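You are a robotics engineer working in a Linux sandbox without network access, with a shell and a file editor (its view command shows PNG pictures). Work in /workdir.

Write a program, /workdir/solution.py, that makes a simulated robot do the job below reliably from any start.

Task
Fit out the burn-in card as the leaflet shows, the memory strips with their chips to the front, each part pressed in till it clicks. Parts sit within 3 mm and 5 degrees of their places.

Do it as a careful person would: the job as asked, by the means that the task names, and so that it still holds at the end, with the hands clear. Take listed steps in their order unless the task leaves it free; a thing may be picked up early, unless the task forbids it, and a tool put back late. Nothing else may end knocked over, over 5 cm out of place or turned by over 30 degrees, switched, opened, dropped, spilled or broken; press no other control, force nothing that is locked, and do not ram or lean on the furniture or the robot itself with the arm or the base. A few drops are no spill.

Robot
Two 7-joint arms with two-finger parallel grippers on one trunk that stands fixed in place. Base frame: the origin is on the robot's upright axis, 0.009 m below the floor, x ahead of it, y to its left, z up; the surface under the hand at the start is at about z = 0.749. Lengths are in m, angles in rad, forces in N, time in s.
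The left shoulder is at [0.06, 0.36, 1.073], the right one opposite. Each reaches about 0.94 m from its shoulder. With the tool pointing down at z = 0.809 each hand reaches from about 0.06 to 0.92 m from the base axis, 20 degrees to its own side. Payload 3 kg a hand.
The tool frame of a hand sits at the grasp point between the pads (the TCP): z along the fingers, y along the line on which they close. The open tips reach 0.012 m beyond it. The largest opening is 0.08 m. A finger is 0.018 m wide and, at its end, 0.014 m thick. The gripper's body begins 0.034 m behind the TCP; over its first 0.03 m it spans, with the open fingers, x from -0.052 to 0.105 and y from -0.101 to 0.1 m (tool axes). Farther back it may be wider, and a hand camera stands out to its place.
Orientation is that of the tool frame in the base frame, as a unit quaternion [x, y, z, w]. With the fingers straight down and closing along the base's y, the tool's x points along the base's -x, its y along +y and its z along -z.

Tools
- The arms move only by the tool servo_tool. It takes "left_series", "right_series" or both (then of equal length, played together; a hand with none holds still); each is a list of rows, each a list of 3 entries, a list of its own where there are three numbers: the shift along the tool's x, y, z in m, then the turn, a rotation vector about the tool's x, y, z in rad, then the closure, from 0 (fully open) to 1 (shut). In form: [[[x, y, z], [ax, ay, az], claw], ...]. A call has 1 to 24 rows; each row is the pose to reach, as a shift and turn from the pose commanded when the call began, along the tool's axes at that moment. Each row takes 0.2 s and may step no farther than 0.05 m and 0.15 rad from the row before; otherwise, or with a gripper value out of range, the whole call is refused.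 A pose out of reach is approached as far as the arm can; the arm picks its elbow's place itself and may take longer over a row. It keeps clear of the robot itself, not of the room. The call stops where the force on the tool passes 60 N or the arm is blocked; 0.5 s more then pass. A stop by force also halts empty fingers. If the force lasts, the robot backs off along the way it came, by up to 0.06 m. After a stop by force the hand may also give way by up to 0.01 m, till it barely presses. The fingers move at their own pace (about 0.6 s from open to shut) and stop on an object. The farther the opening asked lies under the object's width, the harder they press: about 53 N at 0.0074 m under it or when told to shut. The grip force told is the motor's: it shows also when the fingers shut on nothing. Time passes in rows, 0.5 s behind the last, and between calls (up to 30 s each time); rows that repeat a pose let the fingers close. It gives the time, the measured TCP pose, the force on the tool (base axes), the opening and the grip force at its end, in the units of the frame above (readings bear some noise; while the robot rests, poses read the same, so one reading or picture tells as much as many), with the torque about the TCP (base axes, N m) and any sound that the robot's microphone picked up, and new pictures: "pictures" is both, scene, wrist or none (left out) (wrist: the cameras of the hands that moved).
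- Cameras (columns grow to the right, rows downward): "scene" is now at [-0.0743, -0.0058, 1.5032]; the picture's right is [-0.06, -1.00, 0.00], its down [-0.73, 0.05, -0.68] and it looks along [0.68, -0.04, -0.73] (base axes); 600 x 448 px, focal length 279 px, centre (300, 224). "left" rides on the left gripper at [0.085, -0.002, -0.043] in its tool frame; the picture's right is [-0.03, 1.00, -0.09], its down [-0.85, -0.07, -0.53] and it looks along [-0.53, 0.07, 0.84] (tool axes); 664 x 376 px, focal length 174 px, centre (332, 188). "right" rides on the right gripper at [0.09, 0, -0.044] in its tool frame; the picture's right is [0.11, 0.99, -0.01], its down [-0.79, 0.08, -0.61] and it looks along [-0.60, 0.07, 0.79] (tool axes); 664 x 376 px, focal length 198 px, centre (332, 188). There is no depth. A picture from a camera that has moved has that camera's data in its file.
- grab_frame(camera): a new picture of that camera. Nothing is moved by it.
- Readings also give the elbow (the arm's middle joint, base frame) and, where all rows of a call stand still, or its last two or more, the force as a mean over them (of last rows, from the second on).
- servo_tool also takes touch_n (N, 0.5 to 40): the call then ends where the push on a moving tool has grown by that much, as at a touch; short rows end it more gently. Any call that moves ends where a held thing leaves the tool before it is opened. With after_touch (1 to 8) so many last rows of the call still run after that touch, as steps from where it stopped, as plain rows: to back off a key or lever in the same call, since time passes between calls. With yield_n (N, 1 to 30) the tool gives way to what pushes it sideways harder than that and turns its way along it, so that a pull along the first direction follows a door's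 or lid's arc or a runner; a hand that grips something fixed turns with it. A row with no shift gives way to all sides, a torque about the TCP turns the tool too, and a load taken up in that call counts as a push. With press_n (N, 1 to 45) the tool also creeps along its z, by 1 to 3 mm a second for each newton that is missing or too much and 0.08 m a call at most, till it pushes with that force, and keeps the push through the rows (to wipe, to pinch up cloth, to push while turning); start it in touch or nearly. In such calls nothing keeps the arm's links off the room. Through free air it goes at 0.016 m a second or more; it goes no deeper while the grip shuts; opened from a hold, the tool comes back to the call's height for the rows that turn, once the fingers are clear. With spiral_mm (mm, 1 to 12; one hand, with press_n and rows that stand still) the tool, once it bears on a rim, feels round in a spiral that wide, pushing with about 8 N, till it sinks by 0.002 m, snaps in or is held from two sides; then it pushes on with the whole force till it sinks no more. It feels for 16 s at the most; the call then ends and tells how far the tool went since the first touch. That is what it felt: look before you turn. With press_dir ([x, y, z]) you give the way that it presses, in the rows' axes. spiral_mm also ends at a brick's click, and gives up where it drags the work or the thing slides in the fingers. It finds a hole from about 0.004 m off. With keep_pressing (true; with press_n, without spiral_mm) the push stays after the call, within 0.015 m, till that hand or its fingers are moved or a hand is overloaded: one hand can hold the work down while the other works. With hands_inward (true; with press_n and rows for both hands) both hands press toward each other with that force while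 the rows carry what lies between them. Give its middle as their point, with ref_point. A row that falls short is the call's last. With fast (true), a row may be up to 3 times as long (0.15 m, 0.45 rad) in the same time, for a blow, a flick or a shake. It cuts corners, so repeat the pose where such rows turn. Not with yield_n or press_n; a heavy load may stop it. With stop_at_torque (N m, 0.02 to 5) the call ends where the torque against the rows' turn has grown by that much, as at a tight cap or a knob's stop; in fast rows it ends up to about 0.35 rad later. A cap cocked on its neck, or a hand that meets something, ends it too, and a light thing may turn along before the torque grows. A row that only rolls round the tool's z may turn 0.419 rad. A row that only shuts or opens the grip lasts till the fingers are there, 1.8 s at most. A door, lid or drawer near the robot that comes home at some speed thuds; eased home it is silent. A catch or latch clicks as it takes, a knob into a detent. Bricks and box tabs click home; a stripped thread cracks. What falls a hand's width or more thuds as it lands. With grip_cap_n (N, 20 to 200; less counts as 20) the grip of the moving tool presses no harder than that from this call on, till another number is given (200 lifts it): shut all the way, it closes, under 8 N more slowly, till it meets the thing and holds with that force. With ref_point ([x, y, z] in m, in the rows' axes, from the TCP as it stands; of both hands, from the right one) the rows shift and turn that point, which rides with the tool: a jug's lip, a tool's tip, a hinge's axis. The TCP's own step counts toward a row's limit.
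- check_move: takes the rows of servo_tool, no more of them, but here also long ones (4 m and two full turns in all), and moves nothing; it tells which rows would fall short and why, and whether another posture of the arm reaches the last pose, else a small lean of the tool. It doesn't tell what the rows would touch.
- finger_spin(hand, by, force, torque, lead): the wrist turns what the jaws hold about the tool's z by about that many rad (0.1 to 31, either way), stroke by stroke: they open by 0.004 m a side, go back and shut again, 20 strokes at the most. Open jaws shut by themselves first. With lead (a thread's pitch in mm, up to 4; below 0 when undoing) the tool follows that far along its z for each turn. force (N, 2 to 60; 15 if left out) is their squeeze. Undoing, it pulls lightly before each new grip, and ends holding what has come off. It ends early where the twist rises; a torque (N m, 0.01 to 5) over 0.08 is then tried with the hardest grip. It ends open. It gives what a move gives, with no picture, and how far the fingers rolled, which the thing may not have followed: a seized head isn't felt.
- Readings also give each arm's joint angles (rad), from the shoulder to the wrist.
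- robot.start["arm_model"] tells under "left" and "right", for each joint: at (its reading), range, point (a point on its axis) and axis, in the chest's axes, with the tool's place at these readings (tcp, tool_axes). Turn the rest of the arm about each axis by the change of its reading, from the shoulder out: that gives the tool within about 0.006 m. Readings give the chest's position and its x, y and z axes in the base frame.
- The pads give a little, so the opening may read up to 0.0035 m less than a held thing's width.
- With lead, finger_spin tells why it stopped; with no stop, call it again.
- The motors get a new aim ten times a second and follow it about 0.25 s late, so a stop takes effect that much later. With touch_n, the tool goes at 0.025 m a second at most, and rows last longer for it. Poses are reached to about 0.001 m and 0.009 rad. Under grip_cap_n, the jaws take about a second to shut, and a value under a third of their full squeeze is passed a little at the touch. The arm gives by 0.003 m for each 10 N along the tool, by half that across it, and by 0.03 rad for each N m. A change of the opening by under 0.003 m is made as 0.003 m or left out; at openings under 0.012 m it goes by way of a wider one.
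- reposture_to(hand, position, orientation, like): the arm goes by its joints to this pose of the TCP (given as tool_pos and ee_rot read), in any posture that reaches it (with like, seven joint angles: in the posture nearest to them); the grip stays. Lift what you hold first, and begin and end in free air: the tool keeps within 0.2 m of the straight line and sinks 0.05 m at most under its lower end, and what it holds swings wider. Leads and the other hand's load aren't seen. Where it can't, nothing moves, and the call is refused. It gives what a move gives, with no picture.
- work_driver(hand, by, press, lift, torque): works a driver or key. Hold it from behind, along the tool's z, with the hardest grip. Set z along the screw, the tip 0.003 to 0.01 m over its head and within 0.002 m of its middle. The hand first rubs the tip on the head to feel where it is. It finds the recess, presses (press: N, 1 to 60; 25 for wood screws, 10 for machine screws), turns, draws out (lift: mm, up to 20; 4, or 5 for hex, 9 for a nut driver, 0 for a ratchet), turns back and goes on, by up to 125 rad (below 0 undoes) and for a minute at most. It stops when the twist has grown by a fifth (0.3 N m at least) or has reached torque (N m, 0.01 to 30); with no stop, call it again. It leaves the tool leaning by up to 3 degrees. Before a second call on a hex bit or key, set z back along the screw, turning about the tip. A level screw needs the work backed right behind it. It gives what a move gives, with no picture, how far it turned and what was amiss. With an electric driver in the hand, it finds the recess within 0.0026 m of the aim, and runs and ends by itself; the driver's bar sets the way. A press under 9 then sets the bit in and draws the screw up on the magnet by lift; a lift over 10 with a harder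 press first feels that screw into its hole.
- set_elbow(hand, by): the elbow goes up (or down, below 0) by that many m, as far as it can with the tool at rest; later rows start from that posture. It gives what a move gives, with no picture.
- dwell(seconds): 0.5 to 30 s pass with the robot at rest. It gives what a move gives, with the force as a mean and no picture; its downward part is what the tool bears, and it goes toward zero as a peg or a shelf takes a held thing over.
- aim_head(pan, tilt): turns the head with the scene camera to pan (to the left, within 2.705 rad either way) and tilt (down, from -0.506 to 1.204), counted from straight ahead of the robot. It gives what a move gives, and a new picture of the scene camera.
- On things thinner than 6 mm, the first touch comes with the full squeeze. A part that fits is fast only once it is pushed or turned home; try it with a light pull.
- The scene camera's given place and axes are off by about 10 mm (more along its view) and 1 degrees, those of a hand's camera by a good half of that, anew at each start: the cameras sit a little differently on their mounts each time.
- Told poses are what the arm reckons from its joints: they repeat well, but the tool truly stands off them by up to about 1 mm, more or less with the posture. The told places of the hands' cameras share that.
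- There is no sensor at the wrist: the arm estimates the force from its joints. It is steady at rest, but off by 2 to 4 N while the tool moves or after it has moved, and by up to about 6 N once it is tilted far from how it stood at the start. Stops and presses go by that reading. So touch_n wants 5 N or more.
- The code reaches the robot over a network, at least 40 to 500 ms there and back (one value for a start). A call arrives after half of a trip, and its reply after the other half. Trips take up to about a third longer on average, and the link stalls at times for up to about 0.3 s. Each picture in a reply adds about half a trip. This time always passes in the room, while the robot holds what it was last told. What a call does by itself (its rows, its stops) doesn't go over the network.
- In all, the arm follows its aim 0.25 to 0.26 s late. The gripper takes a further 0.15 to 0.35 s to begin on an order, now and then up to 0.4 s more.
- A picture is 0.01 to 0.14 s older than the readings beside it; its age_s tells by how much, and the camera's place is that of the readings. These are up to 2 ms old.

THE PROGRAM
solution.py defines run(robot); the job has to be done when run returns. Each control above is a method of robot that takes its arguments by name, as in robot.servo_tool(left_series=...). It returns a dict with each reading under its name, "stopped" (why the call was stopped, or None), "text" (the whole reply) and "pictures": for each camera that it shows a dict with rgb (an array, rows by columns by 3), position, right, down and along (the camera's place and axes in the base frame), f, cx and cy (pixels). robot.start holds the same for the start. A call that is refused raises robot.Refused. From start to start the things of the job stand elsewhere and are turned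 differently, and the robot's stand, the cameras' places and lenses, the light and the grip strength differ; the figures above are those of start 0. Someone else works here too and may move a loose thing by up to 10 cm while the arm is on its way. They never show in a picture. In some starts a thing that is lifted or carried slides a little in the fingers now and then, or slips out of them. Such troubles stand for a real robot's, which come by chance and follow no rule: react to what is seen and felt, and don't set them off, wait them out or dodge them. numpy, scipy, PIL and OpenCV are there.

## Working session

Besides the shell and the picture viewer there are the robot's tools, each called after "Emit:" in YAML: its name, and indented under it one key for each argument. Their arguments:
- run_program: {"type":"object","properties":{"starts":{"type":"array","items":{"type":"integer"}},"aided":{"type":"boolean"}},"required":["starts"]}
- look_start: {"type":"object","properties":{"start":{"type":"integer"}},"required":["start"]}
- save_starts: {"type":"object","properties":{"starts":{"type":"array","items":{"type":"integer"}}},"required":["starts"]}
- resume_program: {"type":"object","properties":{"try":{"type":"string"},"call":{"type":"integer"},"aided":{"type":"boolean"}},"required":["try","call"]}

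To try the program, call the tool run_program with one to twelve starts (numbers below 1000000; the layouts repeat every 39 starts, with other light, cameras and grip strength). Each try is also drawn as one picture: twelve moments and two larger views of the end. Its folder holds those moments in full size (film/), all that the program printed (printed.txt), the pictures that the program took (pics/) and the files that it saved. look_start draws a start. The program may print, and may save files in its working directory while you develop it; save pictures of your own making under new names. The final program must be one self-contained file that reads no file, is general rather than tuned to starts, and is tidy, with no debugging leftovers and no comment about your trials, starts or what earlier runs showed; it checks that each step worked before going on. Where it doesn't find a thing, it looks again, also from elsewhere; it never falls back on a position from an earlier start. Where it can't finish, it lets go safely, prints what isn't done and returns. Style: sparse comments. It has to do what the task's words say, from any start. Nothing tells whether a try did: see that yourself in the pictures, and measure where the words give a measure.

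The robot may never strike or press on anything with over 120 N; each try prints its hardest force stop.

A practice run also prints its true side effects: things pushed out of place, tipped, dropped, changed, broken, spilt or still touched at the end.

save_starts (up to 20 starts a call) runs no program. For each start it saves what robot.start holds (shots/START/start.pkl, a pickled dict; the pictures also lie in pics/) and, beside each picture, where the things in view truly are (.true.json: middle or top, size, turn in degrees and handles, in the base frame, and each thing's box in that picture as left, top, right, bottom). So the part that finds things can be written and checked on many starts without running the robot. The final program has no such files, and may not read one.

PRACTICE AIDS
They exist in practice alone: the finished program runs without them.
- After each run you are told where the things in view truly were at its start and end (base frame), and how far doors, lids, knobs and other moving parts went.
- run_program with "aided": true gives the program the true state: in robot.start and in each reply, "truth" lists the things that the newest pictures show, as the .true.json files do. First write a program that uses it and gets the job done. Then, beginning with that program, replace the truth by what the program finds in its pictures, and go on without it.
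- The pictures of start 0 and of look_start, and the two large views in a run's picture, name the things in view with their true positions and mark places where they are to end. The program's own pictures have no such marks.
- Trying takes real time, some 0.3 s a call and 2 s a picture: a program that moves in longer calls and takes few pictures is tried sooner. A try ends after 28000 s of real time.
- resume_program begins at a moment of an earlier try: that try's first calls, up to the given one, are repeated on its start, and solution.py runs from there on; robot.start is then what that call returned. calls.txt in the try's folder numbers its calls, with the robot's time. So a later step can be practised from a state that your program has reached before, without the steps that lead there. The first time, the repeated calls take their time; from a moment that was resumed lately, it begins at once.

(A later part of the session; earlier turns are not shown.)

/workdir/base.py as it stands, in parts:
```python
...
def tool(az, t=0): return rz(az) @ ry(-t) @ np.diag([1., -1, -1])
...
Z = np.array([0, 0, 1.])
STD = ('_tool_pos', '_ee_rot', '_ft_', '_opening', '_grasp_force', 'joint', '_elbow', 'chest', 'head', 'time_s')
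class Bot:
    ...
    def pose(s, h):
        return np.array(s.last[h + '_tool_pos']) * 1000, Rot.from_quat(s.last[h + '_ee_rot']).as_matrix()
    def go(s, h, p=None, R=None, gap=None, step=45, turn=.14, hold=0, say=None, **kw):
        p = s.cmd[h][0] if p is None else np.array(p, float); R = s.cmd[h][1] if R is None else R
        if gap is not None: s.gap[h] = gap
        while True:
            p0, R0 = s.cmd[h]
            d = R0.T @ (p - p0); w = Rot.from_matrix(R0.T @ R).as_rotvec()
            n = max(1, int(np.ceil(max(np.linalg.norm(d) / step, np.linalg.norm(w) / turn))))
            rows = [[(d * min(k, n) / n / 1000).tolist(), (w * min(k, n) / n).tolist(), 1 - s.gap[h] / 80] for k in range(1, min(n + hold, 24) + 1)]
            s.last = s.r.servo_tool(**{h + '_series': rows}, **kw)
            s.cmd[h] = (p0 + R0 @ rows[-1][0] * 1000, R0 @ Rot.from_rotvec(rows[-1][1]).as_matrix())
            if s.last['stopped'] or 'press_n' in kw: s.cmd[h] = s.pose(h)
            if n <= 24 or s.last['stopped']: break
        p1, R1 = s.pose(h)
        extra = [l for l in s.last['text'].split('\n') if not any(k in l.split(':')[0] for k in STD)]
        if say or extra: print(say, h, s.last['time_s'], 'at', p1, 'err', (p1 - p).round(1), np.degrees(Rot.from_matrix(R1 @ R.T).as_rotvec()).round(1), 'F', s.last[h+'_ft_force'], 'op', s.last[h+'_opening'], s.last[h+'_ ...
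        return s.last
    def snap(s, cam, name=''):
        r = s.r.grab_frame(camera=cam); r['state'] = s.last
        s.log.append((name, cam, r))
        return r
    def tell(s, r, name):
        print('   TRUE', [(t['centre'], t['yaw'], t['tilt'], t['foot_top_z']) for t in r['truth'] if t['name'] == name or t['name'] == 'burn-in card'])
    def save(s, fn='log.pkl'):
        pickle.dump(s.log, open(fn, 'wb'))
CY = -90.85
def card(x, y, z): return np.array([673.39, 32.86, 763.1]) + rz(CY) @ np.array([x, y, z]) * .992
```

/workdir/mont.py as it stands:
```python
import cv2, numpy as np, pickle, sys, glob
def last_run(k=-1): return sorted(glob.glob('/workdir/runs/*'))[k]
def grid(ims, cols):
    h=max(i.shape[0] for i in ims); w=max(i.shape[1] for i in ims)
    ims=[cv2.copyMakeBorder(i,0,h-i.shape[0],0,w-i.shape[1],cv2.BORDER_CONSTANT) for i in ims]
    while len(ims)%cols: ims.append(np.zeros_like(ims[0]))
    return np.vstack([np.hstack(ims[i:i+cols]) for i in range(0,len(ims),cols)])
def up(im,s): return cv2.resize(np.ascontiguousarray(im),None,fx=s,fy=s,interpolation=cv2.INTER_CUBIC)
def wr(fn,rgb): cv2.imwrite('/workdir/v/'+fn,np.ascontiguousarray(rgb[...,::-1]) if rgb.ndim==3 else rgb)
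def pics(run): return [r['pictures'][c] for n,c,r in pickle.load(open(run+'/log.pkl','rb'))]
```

```bash
cd /workdir; R=$(ls -d runs/* | tail -1); head -n 32 $R/printed.txt | sed 's/the force on the tool changed by as much as was asked; the commanded pose now lies on the row.s line, as far along as the tool got/T/' | cut -c1-330; python3 -c "
from mont import *
P=pics(last_run())
g=lambda im:(255*(im/255.)**.7).astype(np.uint8)
wr('a.png',grid([g(P[i]['rgb'][::-1,::-1]) for i in (0,1,2,7,8,11)],3))
"
```

```text
tilt-45 right 11.6 at [ 400.5 -349.1  781.9] err [ 0.5  0.9 41.9] [-0.1  0.1 -0. ] F [2.0, -1.0, -1.0] op 0.0196 0.0 ["stopped in row 8 (right hand): T"]
tilt-60 right 17.5 at [ 399.4 -350.8  809.2] err [-0.6 -0.8 69.2] [0.1 0.3 0.2] F [0.2, -0.5, -1.5] op 0.0196 0.1 ['stops so far: 1, the hardest at 60 N', 'stopped in row 4 (right hand): the force on the tool passed its limit at 60 N (the readings are from after the stop); the commanded pose is now the measured one']
None right 18.4 at [ 399.7 -349.7  841.1] err [-0.3  0.3  1.1] [ 0.1 -0.2 -0. ] F [0.6, -0.3, -0.7] op 0.0196 0.0 ['stops so far: 1, the hardest at 60 N']
None right 21.2 at [726.4   8.5 892.6] err [-0.2  0.4  3.9] [ 0.2 -0.  -0.2] F [0.9, -1.4, 0.9] op 0.0798 0.0 ['stops so far: 1, the hardest at 60 N']
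None left 23.5 at [688.9 206.  850. ] err [-0.1  0.   0. ] [ 0.1  0.1 -0.1] F [-0.2, 1.0, 2.0] op 0.012 0.0 ['stops so far: 1, the hardest at 60 N']
None left 25.1 at [689.3 206.1 786.5] err [0.3 0.1 0.5] [-0.   0.  -0.1] F [0.5, 0.3, 1.5] op 0.012 0.0 ['stops so far: 1, the hardest at 60 N']
grip left 26.4 at [689.2 206.2 785.9] err [ 0.2  0.2 -0.1] [ 0.1  0.  -0.1] F [0.4, 0.5, 1.3] op 0.0017 53.0 ['left_mean force: [0.53, 0.33, 1.24]', 'right_mean force: [0.29, -0.47, 1.03]', 'stops so far: 1, the hardest at 60 N']
lift left 28.1 at [688.9 206.5 850.4] err [-0.1  0.5  0.4] [ 0.1  0.  -0.1] F [0.4, -1.3, 0.5] op 0.0017 52.9 ['stops so far: 1, the hardest at 60 N']
   TRUE [([0.664, 0.273, 0.771], -159.0, 3, [0.755, 0.786]), ([0.672, 0.25, 0.771], -159.0, 0, [0.755, 0.786]), ([0.681, 0.228, 0.771], -159.0, 4, [0.755, 0.786]), ([0.689, 0.206, 0.835], -159.0, 0, [0.82, 0.85]), ([0.673, 0.032, 0.766], -91.0, 0, [0.749, 0.783])]
over left 31.8 at [727.5 113.2 843.8] err [-15.6  59.5   1.3] [ -1.8  -1.  -24.6] F [-2.1, 19.9, -0.2] op 0.0017 53.0 ['left hand out of reach, approached as far as the arm can: row 7 (row 7: the arm would meet the other arm; short by 0.018 m and 0.14 rad)', 'stops so far: 1, the hardest at 60 N']
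hover left 33.3 at [729.6 110.5 818.6] err [-13.5  56.8  10.9] [ -4.1  -0.1 -23.3] F [2.0, 17.1, 13.6] op 0.0017 53.2 ['stops so far: 1, the hardest at 60 N']
None left 34.1 at [730.  104.7 816.1] err [-26.7 107.9  19.2] [ -5.3  -0.2 -23.2] F [4.4, 25.1, 13.7] op 0.0017 53.1 ['left hand out of reach, approached as far as the arm can: row 1 (row 1: the arm would meet the other arm; short by 0.019 m and 0.0 rad)', 'stops so far: 1, the hardest at 60 N']
[-13.15  51.05   8.36]
None left 35.0 at [730.  104.6 816.2] err [-39.8 158.8  27.7] [ -5.2  -0.3 -23.2] F [4.4, 25.2, 13.7] op 0.0017 52.8 ['left hand out of reach, approached as far as the arm can: row 1 (row 1: the arm would meet the other arm; short by 0.027 m and 0.0 rad)', 'stops so far: 1, the hardest at 60 N']
[-13.15  50.95   8.46]
None left 35.9 at [730.  104.6 816.2] err [-53.  209.8  36.1] [ -5.2  -0.3 -23.4] F [4.4, 25.2, 13.6] op 0.0017 53.0 ['left hand out of reach, approached as far as the arm can: row 1 (row 1: the arm would meet the other arm; short by 0.027 m and 0.0 rad)', 'stops so far: 1, the hardest at 60 N']
[-13.15  50.95   8.46]
touch left 37.4 at [730.  104.6 816.2] err [-53.  209.8  51.1] [ -5.2  -0.3 -23.4] F [4.3, 25.1, 13.6] op 0.0017 52.7 ['left hand out of reach, approached as far as the arm can: row 2 (row 2: the arm would meet the other arm; short by 0.004 m and 0.0 rad)', 'stops so far: 1, the hardest at 60 N']
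press15 left 39.5 at [729.9 104.4 815.7] err [-53.1 209.6  50.6] [ -5.3  -0.2 -23.4] F [4.5, 24.7, 15.3] op 0.0017 53.0 ['left_mean force: [4.52, 24.71, 14.97]', 'right_mean force: [-3.24, -27.78, -12.28]', 'stops so far: 1, the hardest at 60 N']
press30 left 40.4 at [730.  104.3 815.7] err [ 0.1 -0.1  0. ] [-0.  -0.2  0. ] F [4.6, 24.5, 16.3] op 0.0017 52.8 ["left hand out of reach, approached as far as the arm can: row 1 (row 1: the arm would meet the robot's body; short by 0.0 m and 0.0 rad)", 'stops so far: 1, the hardest at 60 N']
press45 left 42.1 at [730.3 103.5 815. ] err [ 0.3 -0.8 -0.7] [0. 0. 0.] F [0.0, 24.8, 23.2] op 0.0017 52.8 ["left hand out of reach, approached as far as the arm can: row 1 (row 1: the arm would meet the robot's body; short by 0.0 m and 0.0 rad)", 'stops so far: 1, the hardest at 60 N']
open left 43.5 at [731.  103.6 812.7] err [ 0.7  0.1 -2.3] [-0.3 -0.  -0.3] F [2.9, 24.0, 18.6] op 0.0118 0.0 ['left_mean force: [1.76, 23.91, 20.45]', 'right_mean force: [-1.58, -25.52, -17.96]', 'stops so far: 1, the hardest at 60 N']
None left 44.4 at [731.  103.7 812.6] err [  0.7   0.2 -52.4] [-0.3 -0.  -0.3] F [2.8, 24.2, 18.5] op 0.0118 0.1 ['left hand out of reach, approached as far as the arm can: row 1 (row 1: the arm would meet the other arm; short by 0.025 m and 0.0 rad)', 'stops so far: 1, the hardest at 60 N']
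   TRUE [([0.664, 0.273, 0.771], -159.0, 3, [0.755, 0.786]), ([0.672, 0.25, 0.771], -159.0, 0, [0.755, 0.786]), ([0.681, 0.228, 0.771], -159.0, 4, [0.755, 0.786]), ([0.74, 0.104, 0.781], -91.0, 90, [0.771, 0.791]), ([0.673, 0.032, 0.766], -91.0, 0, [0.749, 0.783])]
None left 46.5 at [672.7 218.7 797.8] err [ -8.3  -9.3 -52.2] [ 5.3 -0.8  0.3] F [-0.1, -0.1, -0.4] op 0.0118 0.1 ['stops so far: 1, the hardest at 60 N']
None left 47.8 at [674.2 217.2 792.7] err [ -6.8 -10.8   6.7] [ 5.1 -0.6  0.6] F [1.4, -0.3, 0.7] op 0.0118 0.0 ['stops so far: 2, the hardest at 70 N', 'stopped in row 3 (left hand): the force on the tool passed its limit at 70 N (the readings are from after the stop); the commanded pose is now the measured one']
grip left 49.0 at [674.  219.3 793.5] err [-0.2  2.1  0.8] [ 0.1 -0.1 -0. ] F [-0.2, 1.1, 5.2] op 0.0 53.0 ['left_mean force: [-0.12, 0.34, 4.22]', 'right_mean force: [-0.13, -1.04, 0.37]', 'stops so far: 2, the hardest at 70 N']
lift left 50.5 at [680.4 229.1 849. ] err [-0.6  1.1 -1. ] [-0.1 -0.  -0. ] F [1.0, -0.4, -4.0] op 0.0 53.0 ['stops so far: 2, the hardest at 70 N']
   TRUE [([0.671, 0.28, 0.825], -158.0, 5, [0.809, 0.84]), ([0.68, 0.258, 0.825], -158.0, 3, [0.81, 0.841]), ([0.689, 0.235, 0.826], -158.0, 3, [0.811, 0.842]), ([0.74, 0.104, 0.781], -91.0, 90, [0.771, 0.791]), ([0.673, 0.032, 0.766], -91.0, 0, [0.749, 0.783])]
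over left 53.3 at [704.4 116.5 841.6] err [-13.9  62.5  -0.9] [  0.6  -0.6 -24.5] F [-7.4, 13.9, -2.4] op 0.0 53.2 ['left hand out of reach, approached as far as the arm can: row 7 (row 7: the arm would meet the other arm; short by 0.02 m and 0.14 rad)', 'stops so far: 2, the hardest at 70 N']
hover left 54.8 at [706.2 111.3 826.9] err [-14.1  57.3  19.2] [  1.2  -1.2 -24.2] F [-15.8, 8.1, 31.5] op 0.0 53.3 ['stops so far: 2, the hardest at 70 N']
None left 55.6 at [708.  104.1 825.3] err [-26.5 107.4  36.7] [  2.   -1.4 -24.3] F [-16.1, 25.5, 42.1] op 0.0 53.1 ['left hand out of reach, approached as far as the arm can: row 1 (row 1: the arm would meet the other arm; short by 0.014 m and 0.0 rad)', 'stops so far: 2, the hardest at 70 N']
```

View /workdir/v/a.png

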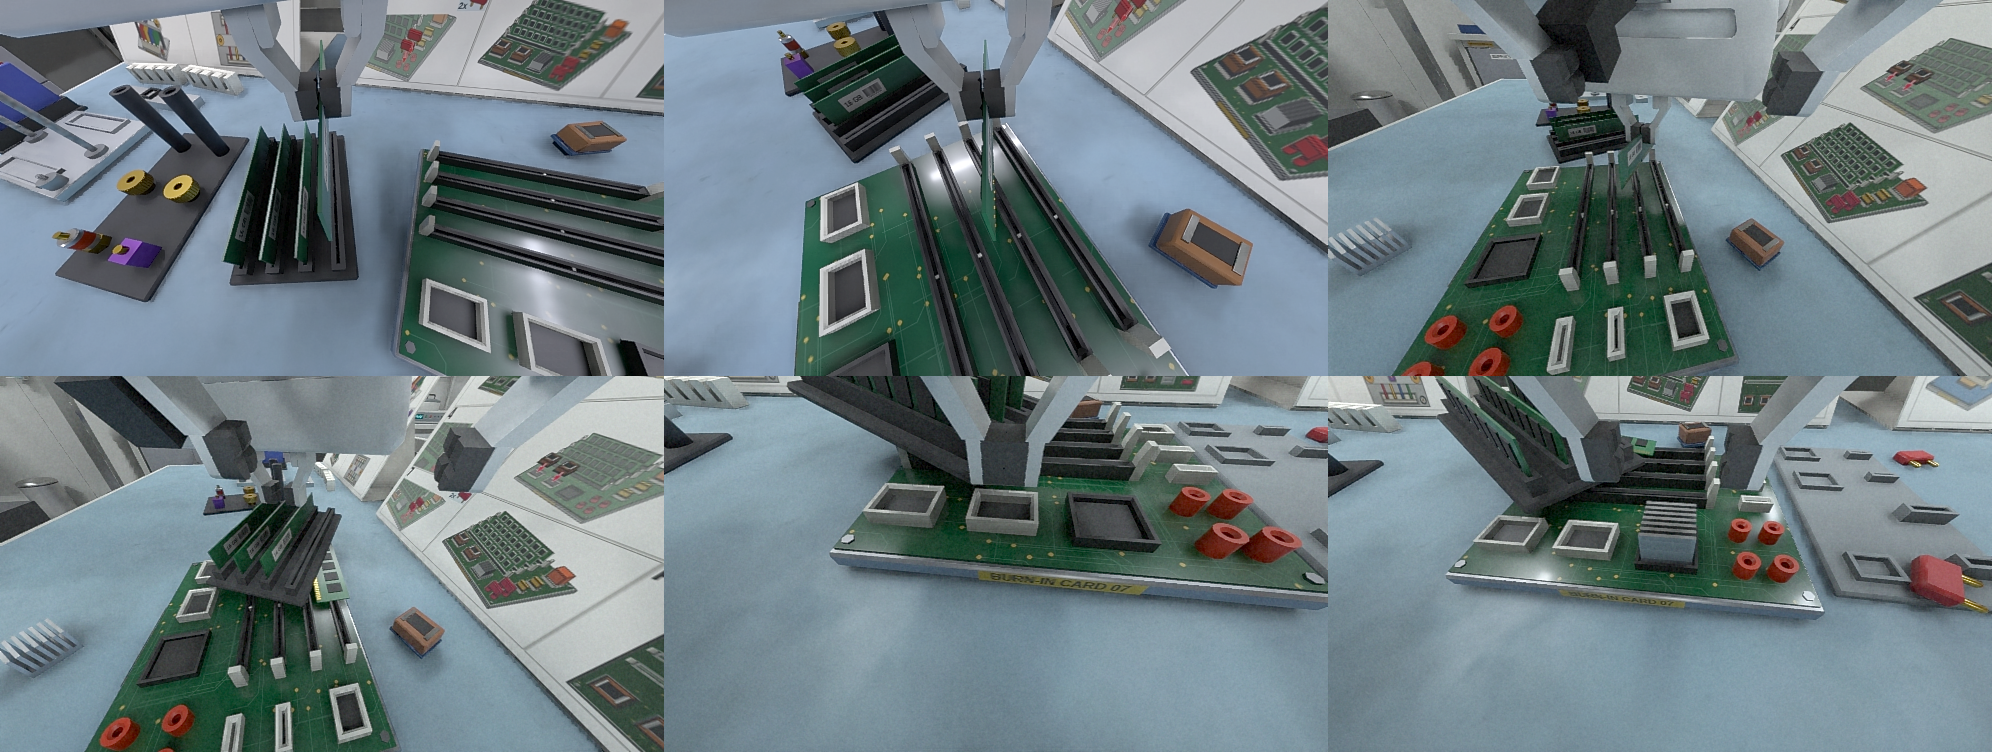

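```bash
cd /workdir; cat > pr.sh <<'E'
R=${1:-$(ls -d /workdir/runs/* | tail -1)}
sed -E "s/the force on the tool changed by as much as was asked; the commanded pose now lies on the row.s line, as far along as the tool got/T/; s/'stops so far[^']*',? ?//; s/'(left|right)_mean force[^']*',? ?//g; s/\(the readings are from after the stop\); the commanded pose is now the measured one//; s/the force on the tool passed its//; s/  +/ /g" $R/printed.txt
E
bash pr.sh | tail -n 26 | head -15 | cut -c1-220
```

```text
None right 98.7 at [ 516.4 -159.8 783.6] err [ 6.3 -11.9 12.6] [0. 0.3 0.4] F [-0.9, -0.6, 1.6] op 0.0498 0.0 ['stopped in row 4 (right hand): limit at 69 N ']
grip right 99.9 at [ 516.3 -159.7 783.7] err [-0.1 0.1 0.1] [ 0. -0.1 -0. ] F [0.2, -0.5, 2.1] op 0.0 37.7 []
lift right 101.6 at [ 510. -147.9 849.8] err [-0.1 0. -0.2] [ 0. -0.1 -0. ] F [0.3, 0.2, -0.3] op 0.0 38.5 []
over right 103.5 at [622.2 60.4 831.9] err [ 0. 1. -0.6] [-0.3 0.3 -0.2] F [0.5, -0.9, 1.0] op 0.0 37.2 []
hover right 105.0 at [622.4 59.4 796. ] err [ 0.2 -0. -0.8] [-0.2 0.2 0. ] F [-0.4, 0.0, 0.1] op 0.0 37.4 []
touch right 107.2 at [622. 59.6 789.8] err [-0.2 0.2 8. ] [-0.1 0.1 0. ] F [-0.8, -1.2, 3.7] op 0.0 38.2 ["stopped in row 7 (right hand): T"]
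press15 right 109.2 at [622. 59.7 788.8] err [ 0. 0.1 -1. ] [ 0.3 -0.2 -0. ] F [-5.7, -5.2, 15.0] op 0.0 37.0 []
press30 right 111.4 at [622. 59.7 788.4] err [ 0. 0. -0.4] [ 0.3 -0.2 0.1] F [-12.7, -11.1, 30.5] op 0.0 37.4 []
press45 right 113.5 at [622. 59.9 787.7] err [ 0. 0.2 -0.7] [ 0.5 -0.3 0.1] F [-20.9, -17.6, 46.1] op 0.0 37.6 []
open right 115.7 at [622.4 59.5 789. ] err [ 0.4 -0.4 1.3] [ 0.6 -0.2 0.1] F [0.4, -0.2, 3.7] op 0.042 0.1 []
None right 116.8 at [622.5 60.3 814.7] err [ 0.5 0.4 -23. ] [-0.9 0.8 -0.5] F [1.2, -0.4, -1.0] op 0.0423 0.1 []
 TRUE [([0.512, -0.149, 0.76], 131.0, 0, [0.749, 0.771]), ([0.805, -0.007, 0.76], 112.0, 0, [0.749, 0.771]), ([0.673, 0.032, 0.766], -91.0, 0, [0.749, 0.783])]
None left 117.9 at [499.1 353.1 930.5] err [ -0.9 3.1 -19.5] [0.1 0.9 0.3] F [1.1, -1.6, 0.3] op 0.0801 0.0 []
None right 119.9 at [514.5 45.1 809.2] err [ 1. 1.1 -20.8] [-1.2 0.6 0.1] F [1.0, 1.7, 1.0] op 0.0501 0.0 []
None right 121.4 at [512.9 44. 762.1] err [-0.6 0. -8.9] [-0.6 0.5 -0.1] F [-9.8, -10.5, 29.5] op 0.0501 0.0 []
```

```bash
cd /workdir; python3 - <<'E'
s=open('base.py').read()
s=s.replace("            if n <= 24 or","            if np.linalg.norm(s.pose(h)[0]-s.cmd[h][0])>3 and np.linalg.norm(s.last[h+'_ft_force'])<5: print('resync',s.pose(h)[0]-s.cmd[h][0]); s.cmd[h] = s.pose(h)\n            if n <= 24 or")
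s=s.replace("'time_s')","'time_s','stops so','mean force')")
open('base.py','w').write(s)
E
cat base.py > solution.py; cat >> solution.py <<'E'

def run(robot):
    b = Bot(robot)
    L, R = 'left', 'right'
    b.go(L, [400, 400, 1000])
    D = []
    b.go(R, [680, -30, 850], tool(180), gap=0)
    for ax in range(3):
        p0 = b.cmd[R][0]; out = []
        for d in (0, .3, .6, .9, 1.2, 1.5, 2, 3, 2.7, 2.4, 2.1, 1.5, 1, 0):
            b.go(R, p0 + d * np.eye(3)[ax]); out.append(b.pose(R)[0] - p0)
        print(np.array(out).T.round(1))
    rng = np.random.default_rng(0)
    for x, y, az, t in ((560, -60, 180, 0), (800, -300, 270, 0), (560, -60, 180, -25), (810, 80, 180, 0)):
        b.go(R, [x, y, 850], tool(az, t))
        b.go(R, [x, y, 768], step=20)
        b.go(R, [x, y, 750], step=1, touch_n=6, say='touch')
        p0 = b.pose(R)[0]; R0 = tool(az, t)
        for i in range(14):
            d = np.r_[rng.uniform(-2, 1, 2), -rng.uniform(4, 10)]; w = rng.normal(0, .01, 3)
            b.go(R, p0 + d, Rot.from_rotvec(w).as_matrix() @ R0, step=3, hold=3, say='p' if i < 3 else None)
            if not b.last['stopped']: D.append((b.cmd[R], b.last))
        b.go(R, [x, y, 850], R0)
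    pickle.dump((robot.start['arm_model'], D), open('stiff.pkl', 'wb'))
E
```

```text
(no output)
```

Emit:
run_program:
  starts: [0]
  aided: true

```text
start 0: the program ran to its end; ended at 211 s after 149 calls; force stops 0; side effects: none; picture: runs/006_start0/film.png
truly, at the start (base frame, m): memory strip middle [0.664, 0.273, 0.771], turned -159.0 degrees; memory strip middle [0.672, 0.25, 0.771], turned -159.0 degrees; memory strip middle [0.681, 0.228, 0.771], turned -159.0 degrees; memory strip middle [0.689, 0.206, 0.771], turned -159.0 degrees; flash carrier middle [0.51, -0.148, 0.76], turned 131.0 degrees; flash carrier middle [0.805, -0.007, 0.76], turned 112.0 degrees; heat sink middle [0.514, 0.044, 0.76], turned 142.0 degrees; orange relay middle [0.557, -0.293, 0.757], turned -146.0 degrees; blade fuse middle [0.63, -0.255, 0.751], turned -171.0 degrees; blade fuse middle [0.473, -0.03, 0.751], turned 144.0 degrees; bias link middle [0.778, -0.24, 0.754], turned 98.0 degrees; bias link middle [0.612, -0.144, 0.76], turned 146.0 degrees; cube sensor middle [0.583, 0.339, 0.767], turned -82.0 degrees; round sensor middle [0.575, 0.392, 0.77], turned -82.0 degrees; clamp thumb nut middle [0.642, 0.345, 0.764], turned -82.0 degrees; memory strip holder middle [0.677, 0.238, 0.757], turned -69.0 degrees
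truly, at the end (base frame, m): memory strip middle [0.664, 0.273, 0.771], turned -159.0 degrees; memory strip middle [0.672, 0.25, 0.771], turned -159.0 degrees; memory strip middle [0.681, 0.228, 0.771], turned -159.0 degrees; memory strip middle [0.689, 0.206, 0.771], turned -159.0 degrees; flash carrier middle [0.51, -0.148, 0.76], turned 131.0 degrees; flash carrier middle [0.805, -0.007, 0.76], turned 112.0 degrees; heat sink middle [0.514, 0.044, 0.76], turned 142.0 degrees; orange relay middle [0.557, -0.293, 0.757], turned -146.0 degrees; blade fuse middle [0.63, -0.255, 0.751], turned -171.0 degrees; blade fuse middle [0.473, -0.03, 0.751], turned 144.0 degrees; bias link middle [0.778, -0.24, 0.754], turned 98.0 degrees; bias link middle [0.612, -0.144, 0.76], turned 146.0 degrees; burn-in card middle [0.666, 0.031, 0.766], turned -91.0 degrees; plug holder middle [0.701, -0.143, 0.757], turned -92.0 degrees; memory strip holder middle [0.677, 0.238, 0.757], turned -69.0 degrees; burn-in card leaflet middle [0.978, 0.028, 0.889], turned -91.0 degrees
.82  -9.54  14.03]
resync [-16.24  -9.46  13.35]
resync [-16.7   -9.68  12.6 ]
resync [-16.32  -9.43  12.73]
resync [-16.84  -9.84  12.81]
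resync [-16.84 -10.14  12.22]
resync [-17.12 -10.52  12.56]
resync [-17.32 -10.28  12.12]
resync [-17.4  -10.48  10.5 ]
resync [-17.87 -10.54  10.86]
resync [-18.1  -10.72  10.81]
resync [-18.24 -10.82  10.64]
resync [-18.22 -10.86  10.15]
resync [-18.27 -10.6   10.28]
resync [-18.21 -10.72   9.51]
touch right 190.0 at [765.9  53.9 773.9] err [-44.1 -26.1  23.9] [ 0.9 -1.1  0.1] F [-0.3, -0.1, 0.7] op 0.0 37.7 ['right hand out of reach, approached as far as the arm can: row 4 (row 4: the arm is stretched; short by 0.004 m and 0.0 rad)', "stopped in row 4 (right hand): the force on the tool changed by as much as was asked; the commanded pose now lies on the row's line, as far along as the tool got"]
p right 191.1 at [765.6  51.7 773.5] err [ 0.2 -1.5  8.9] [ 0.3 -4.3 -0.7] F [10.6, -0.1, 1.5] op 0.0 37.8 ['right hand out of reach, approached as far as the arm can: row 2 (row 2: the arm is stretched; short by 0.003 m and 0.035 rad)']
p right 192.5 at [763.3  50.7 772.8] err [-3.  -2.2  7.7] [ 1.3 -5.4  0.1] F [7.5, 1.9, -0.6] op 0.0 38.4 ['right hand out of reach, approached as far as the arm can: row 4 (row 4: the arm is stretched; short by 0.003 m and 0.017 rad)']
resync [-4.12 -2.34  7.24]
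p right 194.0 at [761.4  49.9 774.7] err [-4.1 -2.3  7.2] [ 0.8 -5.1  0. ] F [3.9, 0.2, 0.2] op 0.0 38.3 []
resync [-2.92 -3.51  9.33]
None right 195.5 at [761.4  50.5 774.3] err [-2.9 -3.5  9.3] [-0.3 -4.3  0.2] F [3.2, -1.1, 2.7] op 0.0 38.0 ['right hand out of reach, approached as far as the arm can: row 3 (row 3: the arm is stretched; short by 0.005 m and 0.052 rad)']
None right 196.7 at [761.4  50.7 774.2] err [-5.4 -4.1  7.3] [ 1.3 -2.9  0.5] F [6.1, -0.9, 5.0] op 0.0 38.2 ['right hand out of reach, approached as far as the arm can: row 2 (row 2: the arm is stretched; short by 0.005 m and 0.035 rad)']
resync [-6.22 -4.13  8.11]
None right 203.7 at [757.6  50.2 774.5] err [-9.3 -2.8  5.6] [ 1.5 -1.8  0.8] F [1.6, -1.2, 6.6] op 0.0 38.0 ['right hand out of reach, approached as far as the arm can: row 2 (row 2: the arm is stretched; short by 0.005 m and 0.017 rad)']
resync [-52.1 -29.2 -70. ]
None right 210.9 at [757.9  50.8 780. ] err [-52.1 -29.2 -70. ] [ 1.3 -1.8  0.6] F [0.6, -0.5, -0.8] op 0.0 37.9 ['right hand out of reach, approached as far as the arm can: row 1 (row 1: the arm is stretched; short by 0.023 m and 0.0 rad)']
```

```bash
cd /workdir; bash pr.sh | head -22 | cut -c1-200; cat > dev/stiff.py <<'E'
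import pickle, numpy as np
from scipy.spatial.transform import Rotation as Rot
np.set_printoptions(suppress=True,precision=3,linewidth=200)
am,D=pickle.load(open('/workdir/runs/006_start0/stiff.pkl','rb')); m=am['right']
def fk(q):
    R=np.eye(3); t=np.zeros(3); A=[];P=[]
    for a,p,d in zip(np.array(m['axis']),np.array(m['point']),np.array(q)-m['at']):
        A.append(R@a); P.append(R@p+t); S=Rot.from_rotvec(a*d).as_matrix(); t=t+R@(p-S@p); R=R@S
    p=R@m['tcp']+t; A=np.array(A)
    return p+[0,0,1.0731],R@np.array(m['tool_axes']).T,np.vstack([np.cross(A,p-np.array(P)).T,A.T])
rows=[];rhs=[]
for (pc,Rc),s in D[:42]:
    p,R,J=fk(s['right_joint angles']); pm=np.array(s['right_tool_pos']); Rm=Rot.from_quat(s['right_ee_rot']).as_matrix()
    w=np.r_[s['right_ft_force'],s['right_ft_torque']]; dx=np.r_[pm-pc/1000,Rot.from_matrix(Rm@Rc.T).as_rotvec()]
    if len(rows)%5==0: print((p-pm)*1000,s['right_joint angles'],w,dx*1000)
    W=np.array([1,1,1,.2,.2,.2]); rows.append(W[:,None]*J*(J.T@w)); rhs.append(W*dx)
A=np.vstack(rows); b=np.concatenate(rhs); c=np.linalg.lstsq(A,b,rcond=None)[0]; print(1/c,(A@c-b).reshape(-1,6).std(0)*1000,b.reshape(-1,6).std(0)*1000)
E
python3 dev/stiff.py
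```

```text
[[-0.2 -0.2 1.1 1.1 1.1 2. 2. 3.2 3.1 3.1 1.9 2. 0.9 -0.1]
 [ 0.5 0.5 0.3 0.4 0.3 0.3 0.3 0.1 0.1 0.1 0.5 0.4 0.4 0.6]
 [-0.1 -0.1 -0.2 -0.1 -0.1 -0.1 -0.1 -0.2 -0.1 -0.1 0. -0.1 -0.1 -0.1]]
[[-0.1 -0.1 -0.1 -0.1 0. 0.1 0.2 0. 0.3 0.3 0.1 0.1 0.1 0.1]
 [ 0.6 0.6 0.6 0.6 1.6 1.5 2.7 3.7 2.9 3. 2.2 2.3 0.9 0.2]
 [-0.2 -0.2 -0.2 -0.1 -0.1 -0.1 -0.1 -0.1 0. 0. 0. 0.1 0. 0.1]]
[[ 0. 0. 0. 0. 0. 0. 0. 0.1 0.1 0.1 0.2 -0.3 -0.2 -0.1]
 [ 0.3 0.2 0.2 0.4 0.4 0.4 0.2 0.2 0.2 0.3 0.3 0.2 0.3 0.3]
 [ 0.1 0.1 0.1 1.2 1.1 1.1 2.2 3. 3. 2.2 2.3 1.1 1.2 0.1]]
touch right 46.0 at [560.2 -59.4 761.9] err [ 0.2 0.6 11.9] [-0.1 0. 0.1] F [0.8, -0.7, 1.8] op 0.0 38.0 ["stopped in row 10 (right hand): T"]
p right 47.7 at [560.1 -59.4 762. ] err [-0. 1.2 4.3] [ 0.2 -0. 0. ] F [-1.3, 1.5, 10.0] op 0.0 37.9 []
p right 49.4 at [560.2 -59.3 761.9] err [ 0.2 -0.1 7.3] [0.6 0.1 0.2] F [-4.9, -4.2, 18.0] op 0.0 38.0 []
p right 50.9 at [560.2 -59.4 761.9] err [-0.6 1.9 8.4] [ 0.4 0.1 -0. ] F [-3.8, -1.3, 18.7] op 0.0 37.8 []
touch right 77.3 at [ 799.4 -300.8 762. ] err [-0.6 -0.8 12. ] [ 0.2 0.1 -0.3] F [0.0, -0.3, 0.1] op 0.0 37.9 ["stopped in row 10 (right hand): T"]
p right 79.2 at [ 799.4 -300.9 761.9] err [ 0.8 -0.3 8.2] [-0.4 -0.3 0.1] F [-4.9, -0.2, 14.0] op 0.0 37.9 []
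p right 80.8 at [ 799.6 -301.1 762. ] err [-0.6 -1.2 4.1] [-0.3 0.2 0.3] F [-4.2, -2.1, 8.6] op 0.0 37.9 []
p right 82.5 at [ 799.5 -300.9 762.1] err [ 1.7 -1. 9.4] [-0.1 -0.1 0.3] F [-3.2, -3.0, 17.0] op 0.0 38.4 []
touch right 107.8 at [558.5 -61.1 764.3] err [-1.5 -1.1 14.3] [-0.2 -0.2 0.5] F [-0.1, -0.5, 2.4] op 0.0 38.4 ["stopped in row 7 (right hand): T"]
p right 109.6 at [558.8 -61.3 764.3] err [-0.3 0.3 6.1] [-0.2 0.1 -0.3] F [-3.1, -2.6, 14.6] op 0.0 37.8 []
p right 111.1 at [558.9 -61.2 764.3] err [-0.2 -0.5 8. ] [ 0. 0.1 -0.2] F [-7.0, -5.7, 20.1] op 0.0 38.4 []
p right 112.7 at [558.8 -61.1 764.3] err [-0.3 1.3 4.8] [ 0.4 0.3 -0.2] F [-1.8, -1.5, 11.5] op 0.0 38.0 []
resync [-42.2 -26.4 -0.6]
[ 0.946 -0.051  0.266] [0.483, 0.635, 0.052, 2.059, -0.075, 0.44, 0.592] [-1.3   1.5  10.    0.07  0.16 -0.11] [-0.011  1.191  4.346  2.951 -0.638  0.392]
[ 0.127  0.185 -0.179] [0.482, 0.637, 0.054, 2.054, -0.072, 0.452, 0.592] [-3.4  -1.   12.1   0.16 -0.03 -0.11] [-0.065  0.833  4.811 -3.411 -2.138 -5.556]
[-0.333 -0.185 -0.661] [0.482, 0.637, 0.054, 2.056, -0.072, 0.45, 0.592] [ 1.8   2.1  10.1   0.06  0.06  0.06] [ 0.686  1.504  4.545  6.953 -3.302 -1.418]
[ 0.156 -0.238 -0.1  ] [-0.101, 1.051, 0.248, 1.269, -0.274, 0.852, -1.361] [-4.2  -2.1   8.6   0.12  0.03 -0.04] [-0.582 -1.204  4.088 -5.842  2.899  4.536]
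[0.642 0.684 0.522] [-0.094, 1.052, 0.243, 1.264, -0.278, 0.855, -1.353] [-2.7   0.4  16.5   0.02  0.03 -0.01] [ 1.467  0.609  9.696 -7.04  -2.15   7.194]
[-0.262 -0.093 -0.242] [-0.094, 1.044, 0.239, 1.283, -0.281, 0.834, -1.346] [ 7.1   0.8   6.7   0.1   0.04 -0.1 ] [  2.47    0.905   4.472   1.416 -13.57    0.029]
[ 0.066 -0.202 -0.425] [1.051, 0.707, -0.468, 2.264, -0.094, -0.115, 0.829] [-1.8  -1.5  11.5   0.02  0.33 -0.1 ] [-0.282  1.259  4.847  7.467  5.322 -2.847]
[-0.02   0.258 -0.263] [1.023, 0.693, -0.442, 2.253, -0.093, -0.075, 0.822] [ 3.8  -2.6  10.4   0.08  0.05 -0.01] [ 2.611 -0.078  4.727  2.737 -1.98  -1.496]
[-0.044 -0.642 -0.903] [1.035, 0.702, -0.454, 2.264, -0.091, -0.113, 0.824] [-5.9  -3.   19.9  -0.22  0.15 -0.13] [-0.003  0.556  9.181 -0.384  4.249 -9.827]
[ 2112.797   553.872  1727.524  -442.601 11246.017   349.876    73.009] [1.329 0.898 1.082 0.99  1.011 0.708] [0.888 0.83  1.919 0.932 0.92  0.956]
```

```bash
cd /workdir; cat >> dev/stiff.py <<'E'
for g in range(3):
    X=[];Y=[]
    for (pc,Rc),s in D[14*g:14*g+14]:
        pm=np.array(s['right_tool_pos'])*1000; r=np.r_[pm[:2]-[60,-360],0]; r/=np.linalg.norm(r); B=np.array([r,np.cross([0,0,1],r),[0,0,1]])
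        Rm=Rot.from_quat(s['right_ee_rot']).as_matrix()
        X.append(np.r_[B@(pm-pc),B@np.degrees(Rot.from_matrix(Rm@Rc.T).as_rotvec())]); Y.append(np.r_[B@s['right_ft_force'],B@s['right_ft_torque']])
    X=np.array(X);Y=np.array(Y);K=np.linalg.lstsq(X,Y,rcond=None)[0]; print(K.T[[0,1,2,4]],(X@K-Y).std(0))
E
python3 dev/stiff.py | tail -12
cat >> base.py <<'E'
def push(b, h, depth, k=.3, step=1.5, say='push'):
    p = b.pose(h)[0]; r = np.r_[p[:2] - [60, 360 if h == 'left' else -360], 0]; r /= np.linalg.norm(r)
    b.go(h, p - depth * (Z + k * r), step=step, hold=2, say=say + str(depth))
E
cat base.py > solution.py; cat >> solution.py <<'E'

def run(robot):
    b = Bot(robot)
    L, R = 'left', 'right'
    b.go(R, [650, -220, 830], tool(265, -20))
    for k, (x, y) in enumerate(((689, 206), (681, 228), (672.3, 250.4), (664, 273))):
        b.go(L, [x, y, 850], tool(21 + 180), gap=12)
        b.go(L, [x, y, 791], step=15)
        b.go(L, gap=0, say='grip')
        b.go(L, [x, y, 850], step=15)
        b.go(L, card(-22, 70 - 25 * k, 85), tool(CY + 360))
        b.go(L, card(-22, 70 - 25 * k + (0, 1, 2.5, 0)[k], 50), step=10, say='hover')
        b.snap(L); b.snap(R)
        b.go(L, b.cmd[L][0] - 15 * Z, touch_n=6, step=1, say='touch')
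        if k == 2: b.go(L, press_n=40, spiral_mm=4, hold=3, say='spiral')
        else:
          for d in (4, 8, 12, 16, 20, 24):
            push(b, L, d)
            if 'heard' in b.last: break
          b.go(L, b.pose(L)[0], step=5)
        b.go(L, gap=12, say='open')
        b.go(L, b.cmd[L][0] + 70 * Z, say='up')
        b.tell(b.snap(R), 'memory strip')
    b.go(L, [500, 350, 950], tool(180), gap=80)
    b.save()
E
```

```text
[[ 3.415  0.681 -0.838 -2.236 -1.929  0.231]
 [-0.253  1.603 -0.019 -1.733 -1.112  0.309]
 [ 0.078 -0.198  2.387  0.23   2.618  2.213]
 [ 0.05   0.024  0.022 -0.197  0.385  0.402]] [1.194 0.567 1.125 0.082 0.1   0.045]
[[ 4.569  0.599 -1.109 -0.714  2.929  3.364]
 [-0.115  1.383  0.006  0.607  0.351 -0.564]
 [-1.016 -0.734  2.006  1.825 -1.574 -2.512]
 [ 0.091  0.015  0.013  0.288  0.436 -0.006]] [1.416 0.675 0.756 0.065 0.095 0.05 ]
[[ 2.704  0.641 -0.746 -0.297 -2.99  -0.34 ]
 [ 0.122  1.965 -0.156 -3.214  1.953  0.137]
 [-0.499  0.064  2.231 -1.434 -2.293 -2.007]
 [ 0.01   0.078  0.027  0.041  0.105 -0.136]] [0.701 0.64  0.92  0.07  0.067 0.033]
```

Emit:
run_program:
  starts: [0]
  aided: true

```text
start 0: the program ran to its end; ended at 111 s after 72 calls; force stops 0; side effects: none; picture: runs/007_start0/film.png
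truly, at the start (base frame, m): memory strip middle [0.664, 0.273, 0.771], turned -159.0 degrees; memory strip middle [0.672, 0.25, 0.771], turned -159.0 degrees; memory strip middle [0.681, 0.228, 0.771], turned -159.0 degrees; memory strip middle [0.689, 0.206, 0.771], turned -159.0 degrees; flash carrier middle [0.51, -0.148, 0.76], turned 131.0 degrees; flash carrier middle [0.805, -0.007, 0.76], turned 112.0 degrees; heat sink middle [0.514, 0.044, 0.76], turned 142.0 degrees; orange relay middle [0.557, -0.293, 0.757], turned -146.0 degrees; blade fuse middle [0.63, -0.255, 0.751], turned -171.0 degrees; blade fuse middle [0.473, -0.03, 0.751], turned 144.0 degrees; bias link middle [0.778, -0.24, 0.754], turned 98.0 degrees; bias link middle [0.612, -0.144, 0.76], turned 146.0 degrees; cube sensor middle [0.583, 0.339, 0.767], turned -82.0 degrees; round sensor middle [0.575, 0.392, 0.77], turned -82.0 degrees; clamp thumb nut middle [0.642, 0.345, 0.764], turned -82.0 degrees; memory strip holder middle [0.677, 0.238, 0.757], turned -69.0 degrees
truly, at the end (base frame, m): memory strip middle [0.652, 0.055, 0.77], turned -90.0 degrees; memory strip middle [0.686, 0.053, 0.771], turned -91.0 degrees; memory strip middle [0.725, 0.052, 0.771], turned -91.0 degrees; memory strip middle [0.74, 0.053, 0.786], turned -91.0 degrees; flash carrier middle [0.51, -0.148, 0.76], turned 131.0 degrees; flash carrier middle [0.805, -0.007, 0.76], turned 112.0 degrees; heat sink middle [0.514, 0.044, 0.76], turned 142.0 degrees; orange relay middle [0.557, -0.293, 0.757], turned -146.0 degrees; blade fuse middle [0.63, -0.255, 0.751], turned -171.0 degrees; blade fuse middle [0.473, -0.03, 0.751], turned 144.0 degrees; bias link middle [0.778, -0.24, 0.754], turned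 98.0 degrees; bias link middle [0.612, -0.144, 0.76], turned 146.0 degrees; plug holder middle [0.701, -0.143, 0.757], turned -92.0 degrees; scorched contact block middle [0.629, -0.322, 0.762], turned -91.0 degrees; spare part pad middle [0.634, -0.322, 0.752], turned -91.0 degrees; round sensor middle [0.575, 0.392, 0.77], turned -82.0 degrees
s far along as the tool got"]
spiral left 77.4 at [698.2  53.1 798.2] err [  2.2  -1.1 -10.3] [-0.2  0.  -0.2] F [0.0, 0.6, 2.9] op 0.0014 53.2 ['the left tool went since the first touch: [0.0017, -0.0008, -0.0102]', 'stopped in row 4 (left hand): it sank and bears again, or is held from two sides; the commanded pose is now the measured one']
open left 78.9 at [698.   53.2 798. ] err [-0.2  0.1 -0.2] [0. 0. 0.] F [0.9, 0.0, -0.8] op 0.0123 0.0 []
up left 79.9 at [697.1  53.3 867.2] err [-1.1  0.2 -1. ] [0. 0. 0.] F [0.4, 0.5, -1.0] op 0.0123 0.0 []
   TRUE [([0.664, 0.272, 0.771], -159.0, 4, [0.755, 0.786]), ([0.686, 0.053, 0.771], -91.0, 122, [0.762, 0.78]), ([0.726, 0.052, 0.771], -91.0, 57, [0.761, 0.78]), ([0.74, 0.053, 0.786], -91.0, 8, [0.77, 0.802]), ([0.673, 0.032, 0.766], -91.0, 0, [0.749, 0.783])]
grip left 85.2 at [663.6 273.1 790.8] err [-0.4  0.1 -0.2] [ 0.2 -0.2  0.1] F [1.1, -0.2, 1.9] op 0.0014 52.7 []
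hover left 90.6 at [668.4  55.1 812.3] err [-0.4  0.3 -0.4] [ 0.   0.2 -0. ] F [0.6, -0.8, 0.1] op 0.0014 52.8 []
touch left 93.8 at [668.7  55.  806.8] err [-0.1  0.2  9.1] [0.2 0.1 0. ] F [0.6, -0.6, 0.8] op 0.0014 53.1 ["stopped in row 10 (left hand): the force on the tool changed by as much as was asked; the commanded pose now lies on the row's line, as far along as the tool got"]
push4 left 95.4 at [668.1  54.9 806.6] err [ 0.5 -0.6  3.8] [-0.1 -0.2 -0. ] F [0.4, 0.7, 7.9] op 0.0014 52.8 []
push8 left 97.3 at [667.9  54.9 806.5] err [ 1.9 -1.1  7.9] [-0.  -0.5 -0. ] F [-0.2, 0.2, 14.4] op 0.0014 52.5 []
push12 left 98.9 at [667.3  55.1 806.5] err [ 2.6 -1.4 12. ] [-0.1 -0.9 -0. ] F [1.8, 1.0, 20.5] op 0.0011 53.1 []
push16 left 100.6 at [666.9  55.1 806.4] err [ 3.9 -2.2 15.9] [-0.2 -1.1 -0. ] F [1.2, 0.2, 27.2] op 0.0011 53.4 []
push20 left 102.3 at [665.8  55.1 806. ] err [ 4.3 -2.7 19.6] [-0.2 -1.3 -0. ] F [0.6, 1.1, 34.2] op 0.0014 52.6 []
push24 left 104.1 at [664.5  55.1 805.8] err [ 5.1 -3.2 23.8] [-0.3 -1.6 -0. ] F [-1.8, 0.8, 41.3] op 0.0014 52.5 []
open left 107.0 at [663.8  55.1 805.6] err [-0.7  0.  -0.2] [-0.1  0.1  0. ] F [1.2, -0.4, 0.3] op 0.0123 0.0 []
up left 108.1 at [663.9  55.8 875.4] err [-0.6  0.7 -0.4] [-0.2  0.   0. ] F [0.8, -1.3, -0.6] op 0.0123 0.1 []
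   TRUE [([0.652, 0.055, 0.77], -90.0, 95, [0.767, 0.773]), ([0.686, 0.053, 0.771], -91.0, 122, [0.762, 0.78]), ([0.725, 0.052, 0.771], -91.0, 57, [0.761, 0.78]), ([0.74, 0.053, 0.786], -91.0, 8, [0.77, 0.802]), ([0.673, 0.031, 0.766], -91.0, 0, [0.749, 0.783])]
```

```bash
cd /workdir; bash pr.sh | head -24 | cut -c1-300
```

```text
grip left 7.4 at [688.8 206.9 791.4] err [-0.2 0.9 0.4] [0.2 0.2 0.1] F [-0.6, 0.3, 0.7] op 0.0014 52.8 []
hover left 13.2 at [743.7 53.9 813.2] err [0.6 0.2 0.5] [-0.2 -0.2 -0.1] F [1.1, 0.0, -0.7] op 0.0014 53.2 []
touch left 16.4 at [743.6 53.6 807.1] err [ 0.5 -0.1 9.4] [-0. -0.2 -0.1] F [1.0, 0.7, -0.2] op 0.0014 53.0 ["stopped in row 10 (left hand): T"]
push4 left 18.1 at [743.1 53.7 807.1] err [ 0.6 -0.4 4. ] [-0.1 -0.2 -0. ] F [2.4, -1.1, 5.1] op 0.0011 52.9 []
push8 left 19.8 at [742.8 53.7 807.1] err [ 1.9 -1. 8. ] [-0.1 -0.6 -0. ] F [2.2, -0.3, 11.2] op 0.0011 53.3 []
push12 left 21.4 at [742.4 53.8 807.1] err [ 2.9 -1.4 12. ] [-0.1 -0.7 -0. ] F [1.6, -1.1, 16.7] op 0.0011 53.1 []
push16 left 23.3 at [741.7 53.6 806.9] err [ 3.7 -2.2 15.8] [-0.3 -1.1 -0. ] F [1.9, -0.5, 22.3] op 0.0011 52.9 []
push20 left 25.1 at [740.2 53.7 806.5] err [ 4. -2.4 19.6] [-0.3 -1.4 -0. ] F [1.0, 0.1, 29.4] op 0.0014 52.8 []
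push24 left 27.0 at [738.7 53.7 806.3] err [ 5.1 -3. 23.8] [-0.3 -1.6 -0. ] F [-0.1, -0.2, 34.8] op 0.0014 53.1 []
open left 29.9 at [738.9 53.8 806.2] err [ 0.2 0.1 -0.1] [-0.1 0.2 -0. ] F [0.8, -0.5, -0.5] op 0.0123 0.0 []
up left 31.1 at [738.8 54.5 876.8] err [0.1 0.8 0.5] [-0.1 0.2 0.1] F [0.9, -0.6, 1.1] op 0.0123 0.1 []
 TRUE [([0.664, 0.272, 0.771], -159.0, 4, [0.755, 0.786]), ([0.673, 0.25, 0.771], -159.0, 1, [0.755, 0.786]), ([0.681, 0.228, 0.771], -159.0, 4, [0.755, 0.786]), ([0.741, 0.053, 0.786], -91.0, 7, [0.77, 0.802]), ([0.673, 0.032, 0.766], -91.0, 0, [0.749, 0.783])]
grip left 36.4 at [680.4 228.3 791. ] err [-0.6 0.3 0. ] [-0. 0.1 0.1] F [0.4, 1.0, 1.2] op 0.0014 52.8 []
hover left 41.7 at [718.9 54.1 813.1] err [-0.4 0.1 0.4] [-0.1 0.1 -0.1] F [0.3, 0.5, 0.7] op 0.0014 53.0 []
touch left 45.1 at [719.4 54.4 806.9] err [0.1 0.4 9.2] [ 0. 0.2 -0.1] F [0.1, 0.8, 0.9] op 0.0014 53.0 ["stopped in row 10 (left hand): T"]
push4 left 46.8 at [718.5 54.1 807. ] err [ 0.2 -0.8 4.1] [-0. -0.3 0. ] F [0.3, -0.4, 7.0] op 0.0014 52.9 []
push8 left 48.4 at [718.2 54.2 807. ] err [ 1.9 -0.9 8. ] [-0.1 -0.7 0. ] F [2.3, -0.2, 12.7] op 0.0011 53.1 []
push12 left 50.1 at [718.1 54.3 806.8] err [ 3.2 -1.4 11.8] [-0.2 -1. 0. ] F [1.7, 0.6, 19.3] op 0.0011 53.2 []
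push16 left 51.8 at [717.6 54.3 806.7] err [ 3.9 -2. 15.9] [-0.3 -1.2 0. ] F [0.9, -0.4, 25.5] op 0.0011 52.7 []
push20 left 53.4 at [716.5 54.3 806.8] err [ 4.3 -2.5 20.1] [-0.3 -1.4 0. ] F [0.3, 0.6, 32.0] op 0.0014 52.9 []
push24 left 55.1 at [715.5 54.5 806.4] err [ 5.5 -2.8 23.6] [-0.3 -1.6 0. ] F [-0.8, -0.2, 36.2] op 0.0014 53.1 []
open left 57.8 at [714.9 55.1 806.2] err [-0.6 0.6 -0.2] [-0.2 -0.2 0.5] F [0.7, 0.8, 1.2] op 0.0123 0.0 []
up left 58.9 at [714.7 54.6 876.4] err [-0.8 0.1 0. ] [-0.2 -0.2 0.5] F [0.7, -1.5, -0.2] op 0.0123 0.1 []
 TRUE [([0.664, 0.272, 0.771], -159.0, 4, [0.755, 0.786]), ([0.673, 0.249, 0.771], -159.0, 1, [0.755, 0.786]), ([0.713, 0.054, 0.773], -86.0, 94, [0.77, 0.776]), ([0.74, 0.053, 0.786], -91.0, 7, [0.77, 0.802]), ([0.673, 0.032, 0.766], -91.0, 0, [0.749, 0.783])]
```

```bash
cd /workdir; python3 -c "
from mont import *
P=pics(last_run())
g=lambda im:(255*(im/255.)**.55).astype(np.uint8)
wr('a.png',grid([up(g(P[0]['rgb'][::-1,::-1][40:376,220:440]),2.5),up(g(P[9]['rgb'][::-1,::-1][40:376,220:440]),2.5),np.vstack([up(g(P[i]['rgb'][::-1,::-1][60:160,270:430]),4) for i in (1,11)])],3))
"
```

```text
(no output)
```

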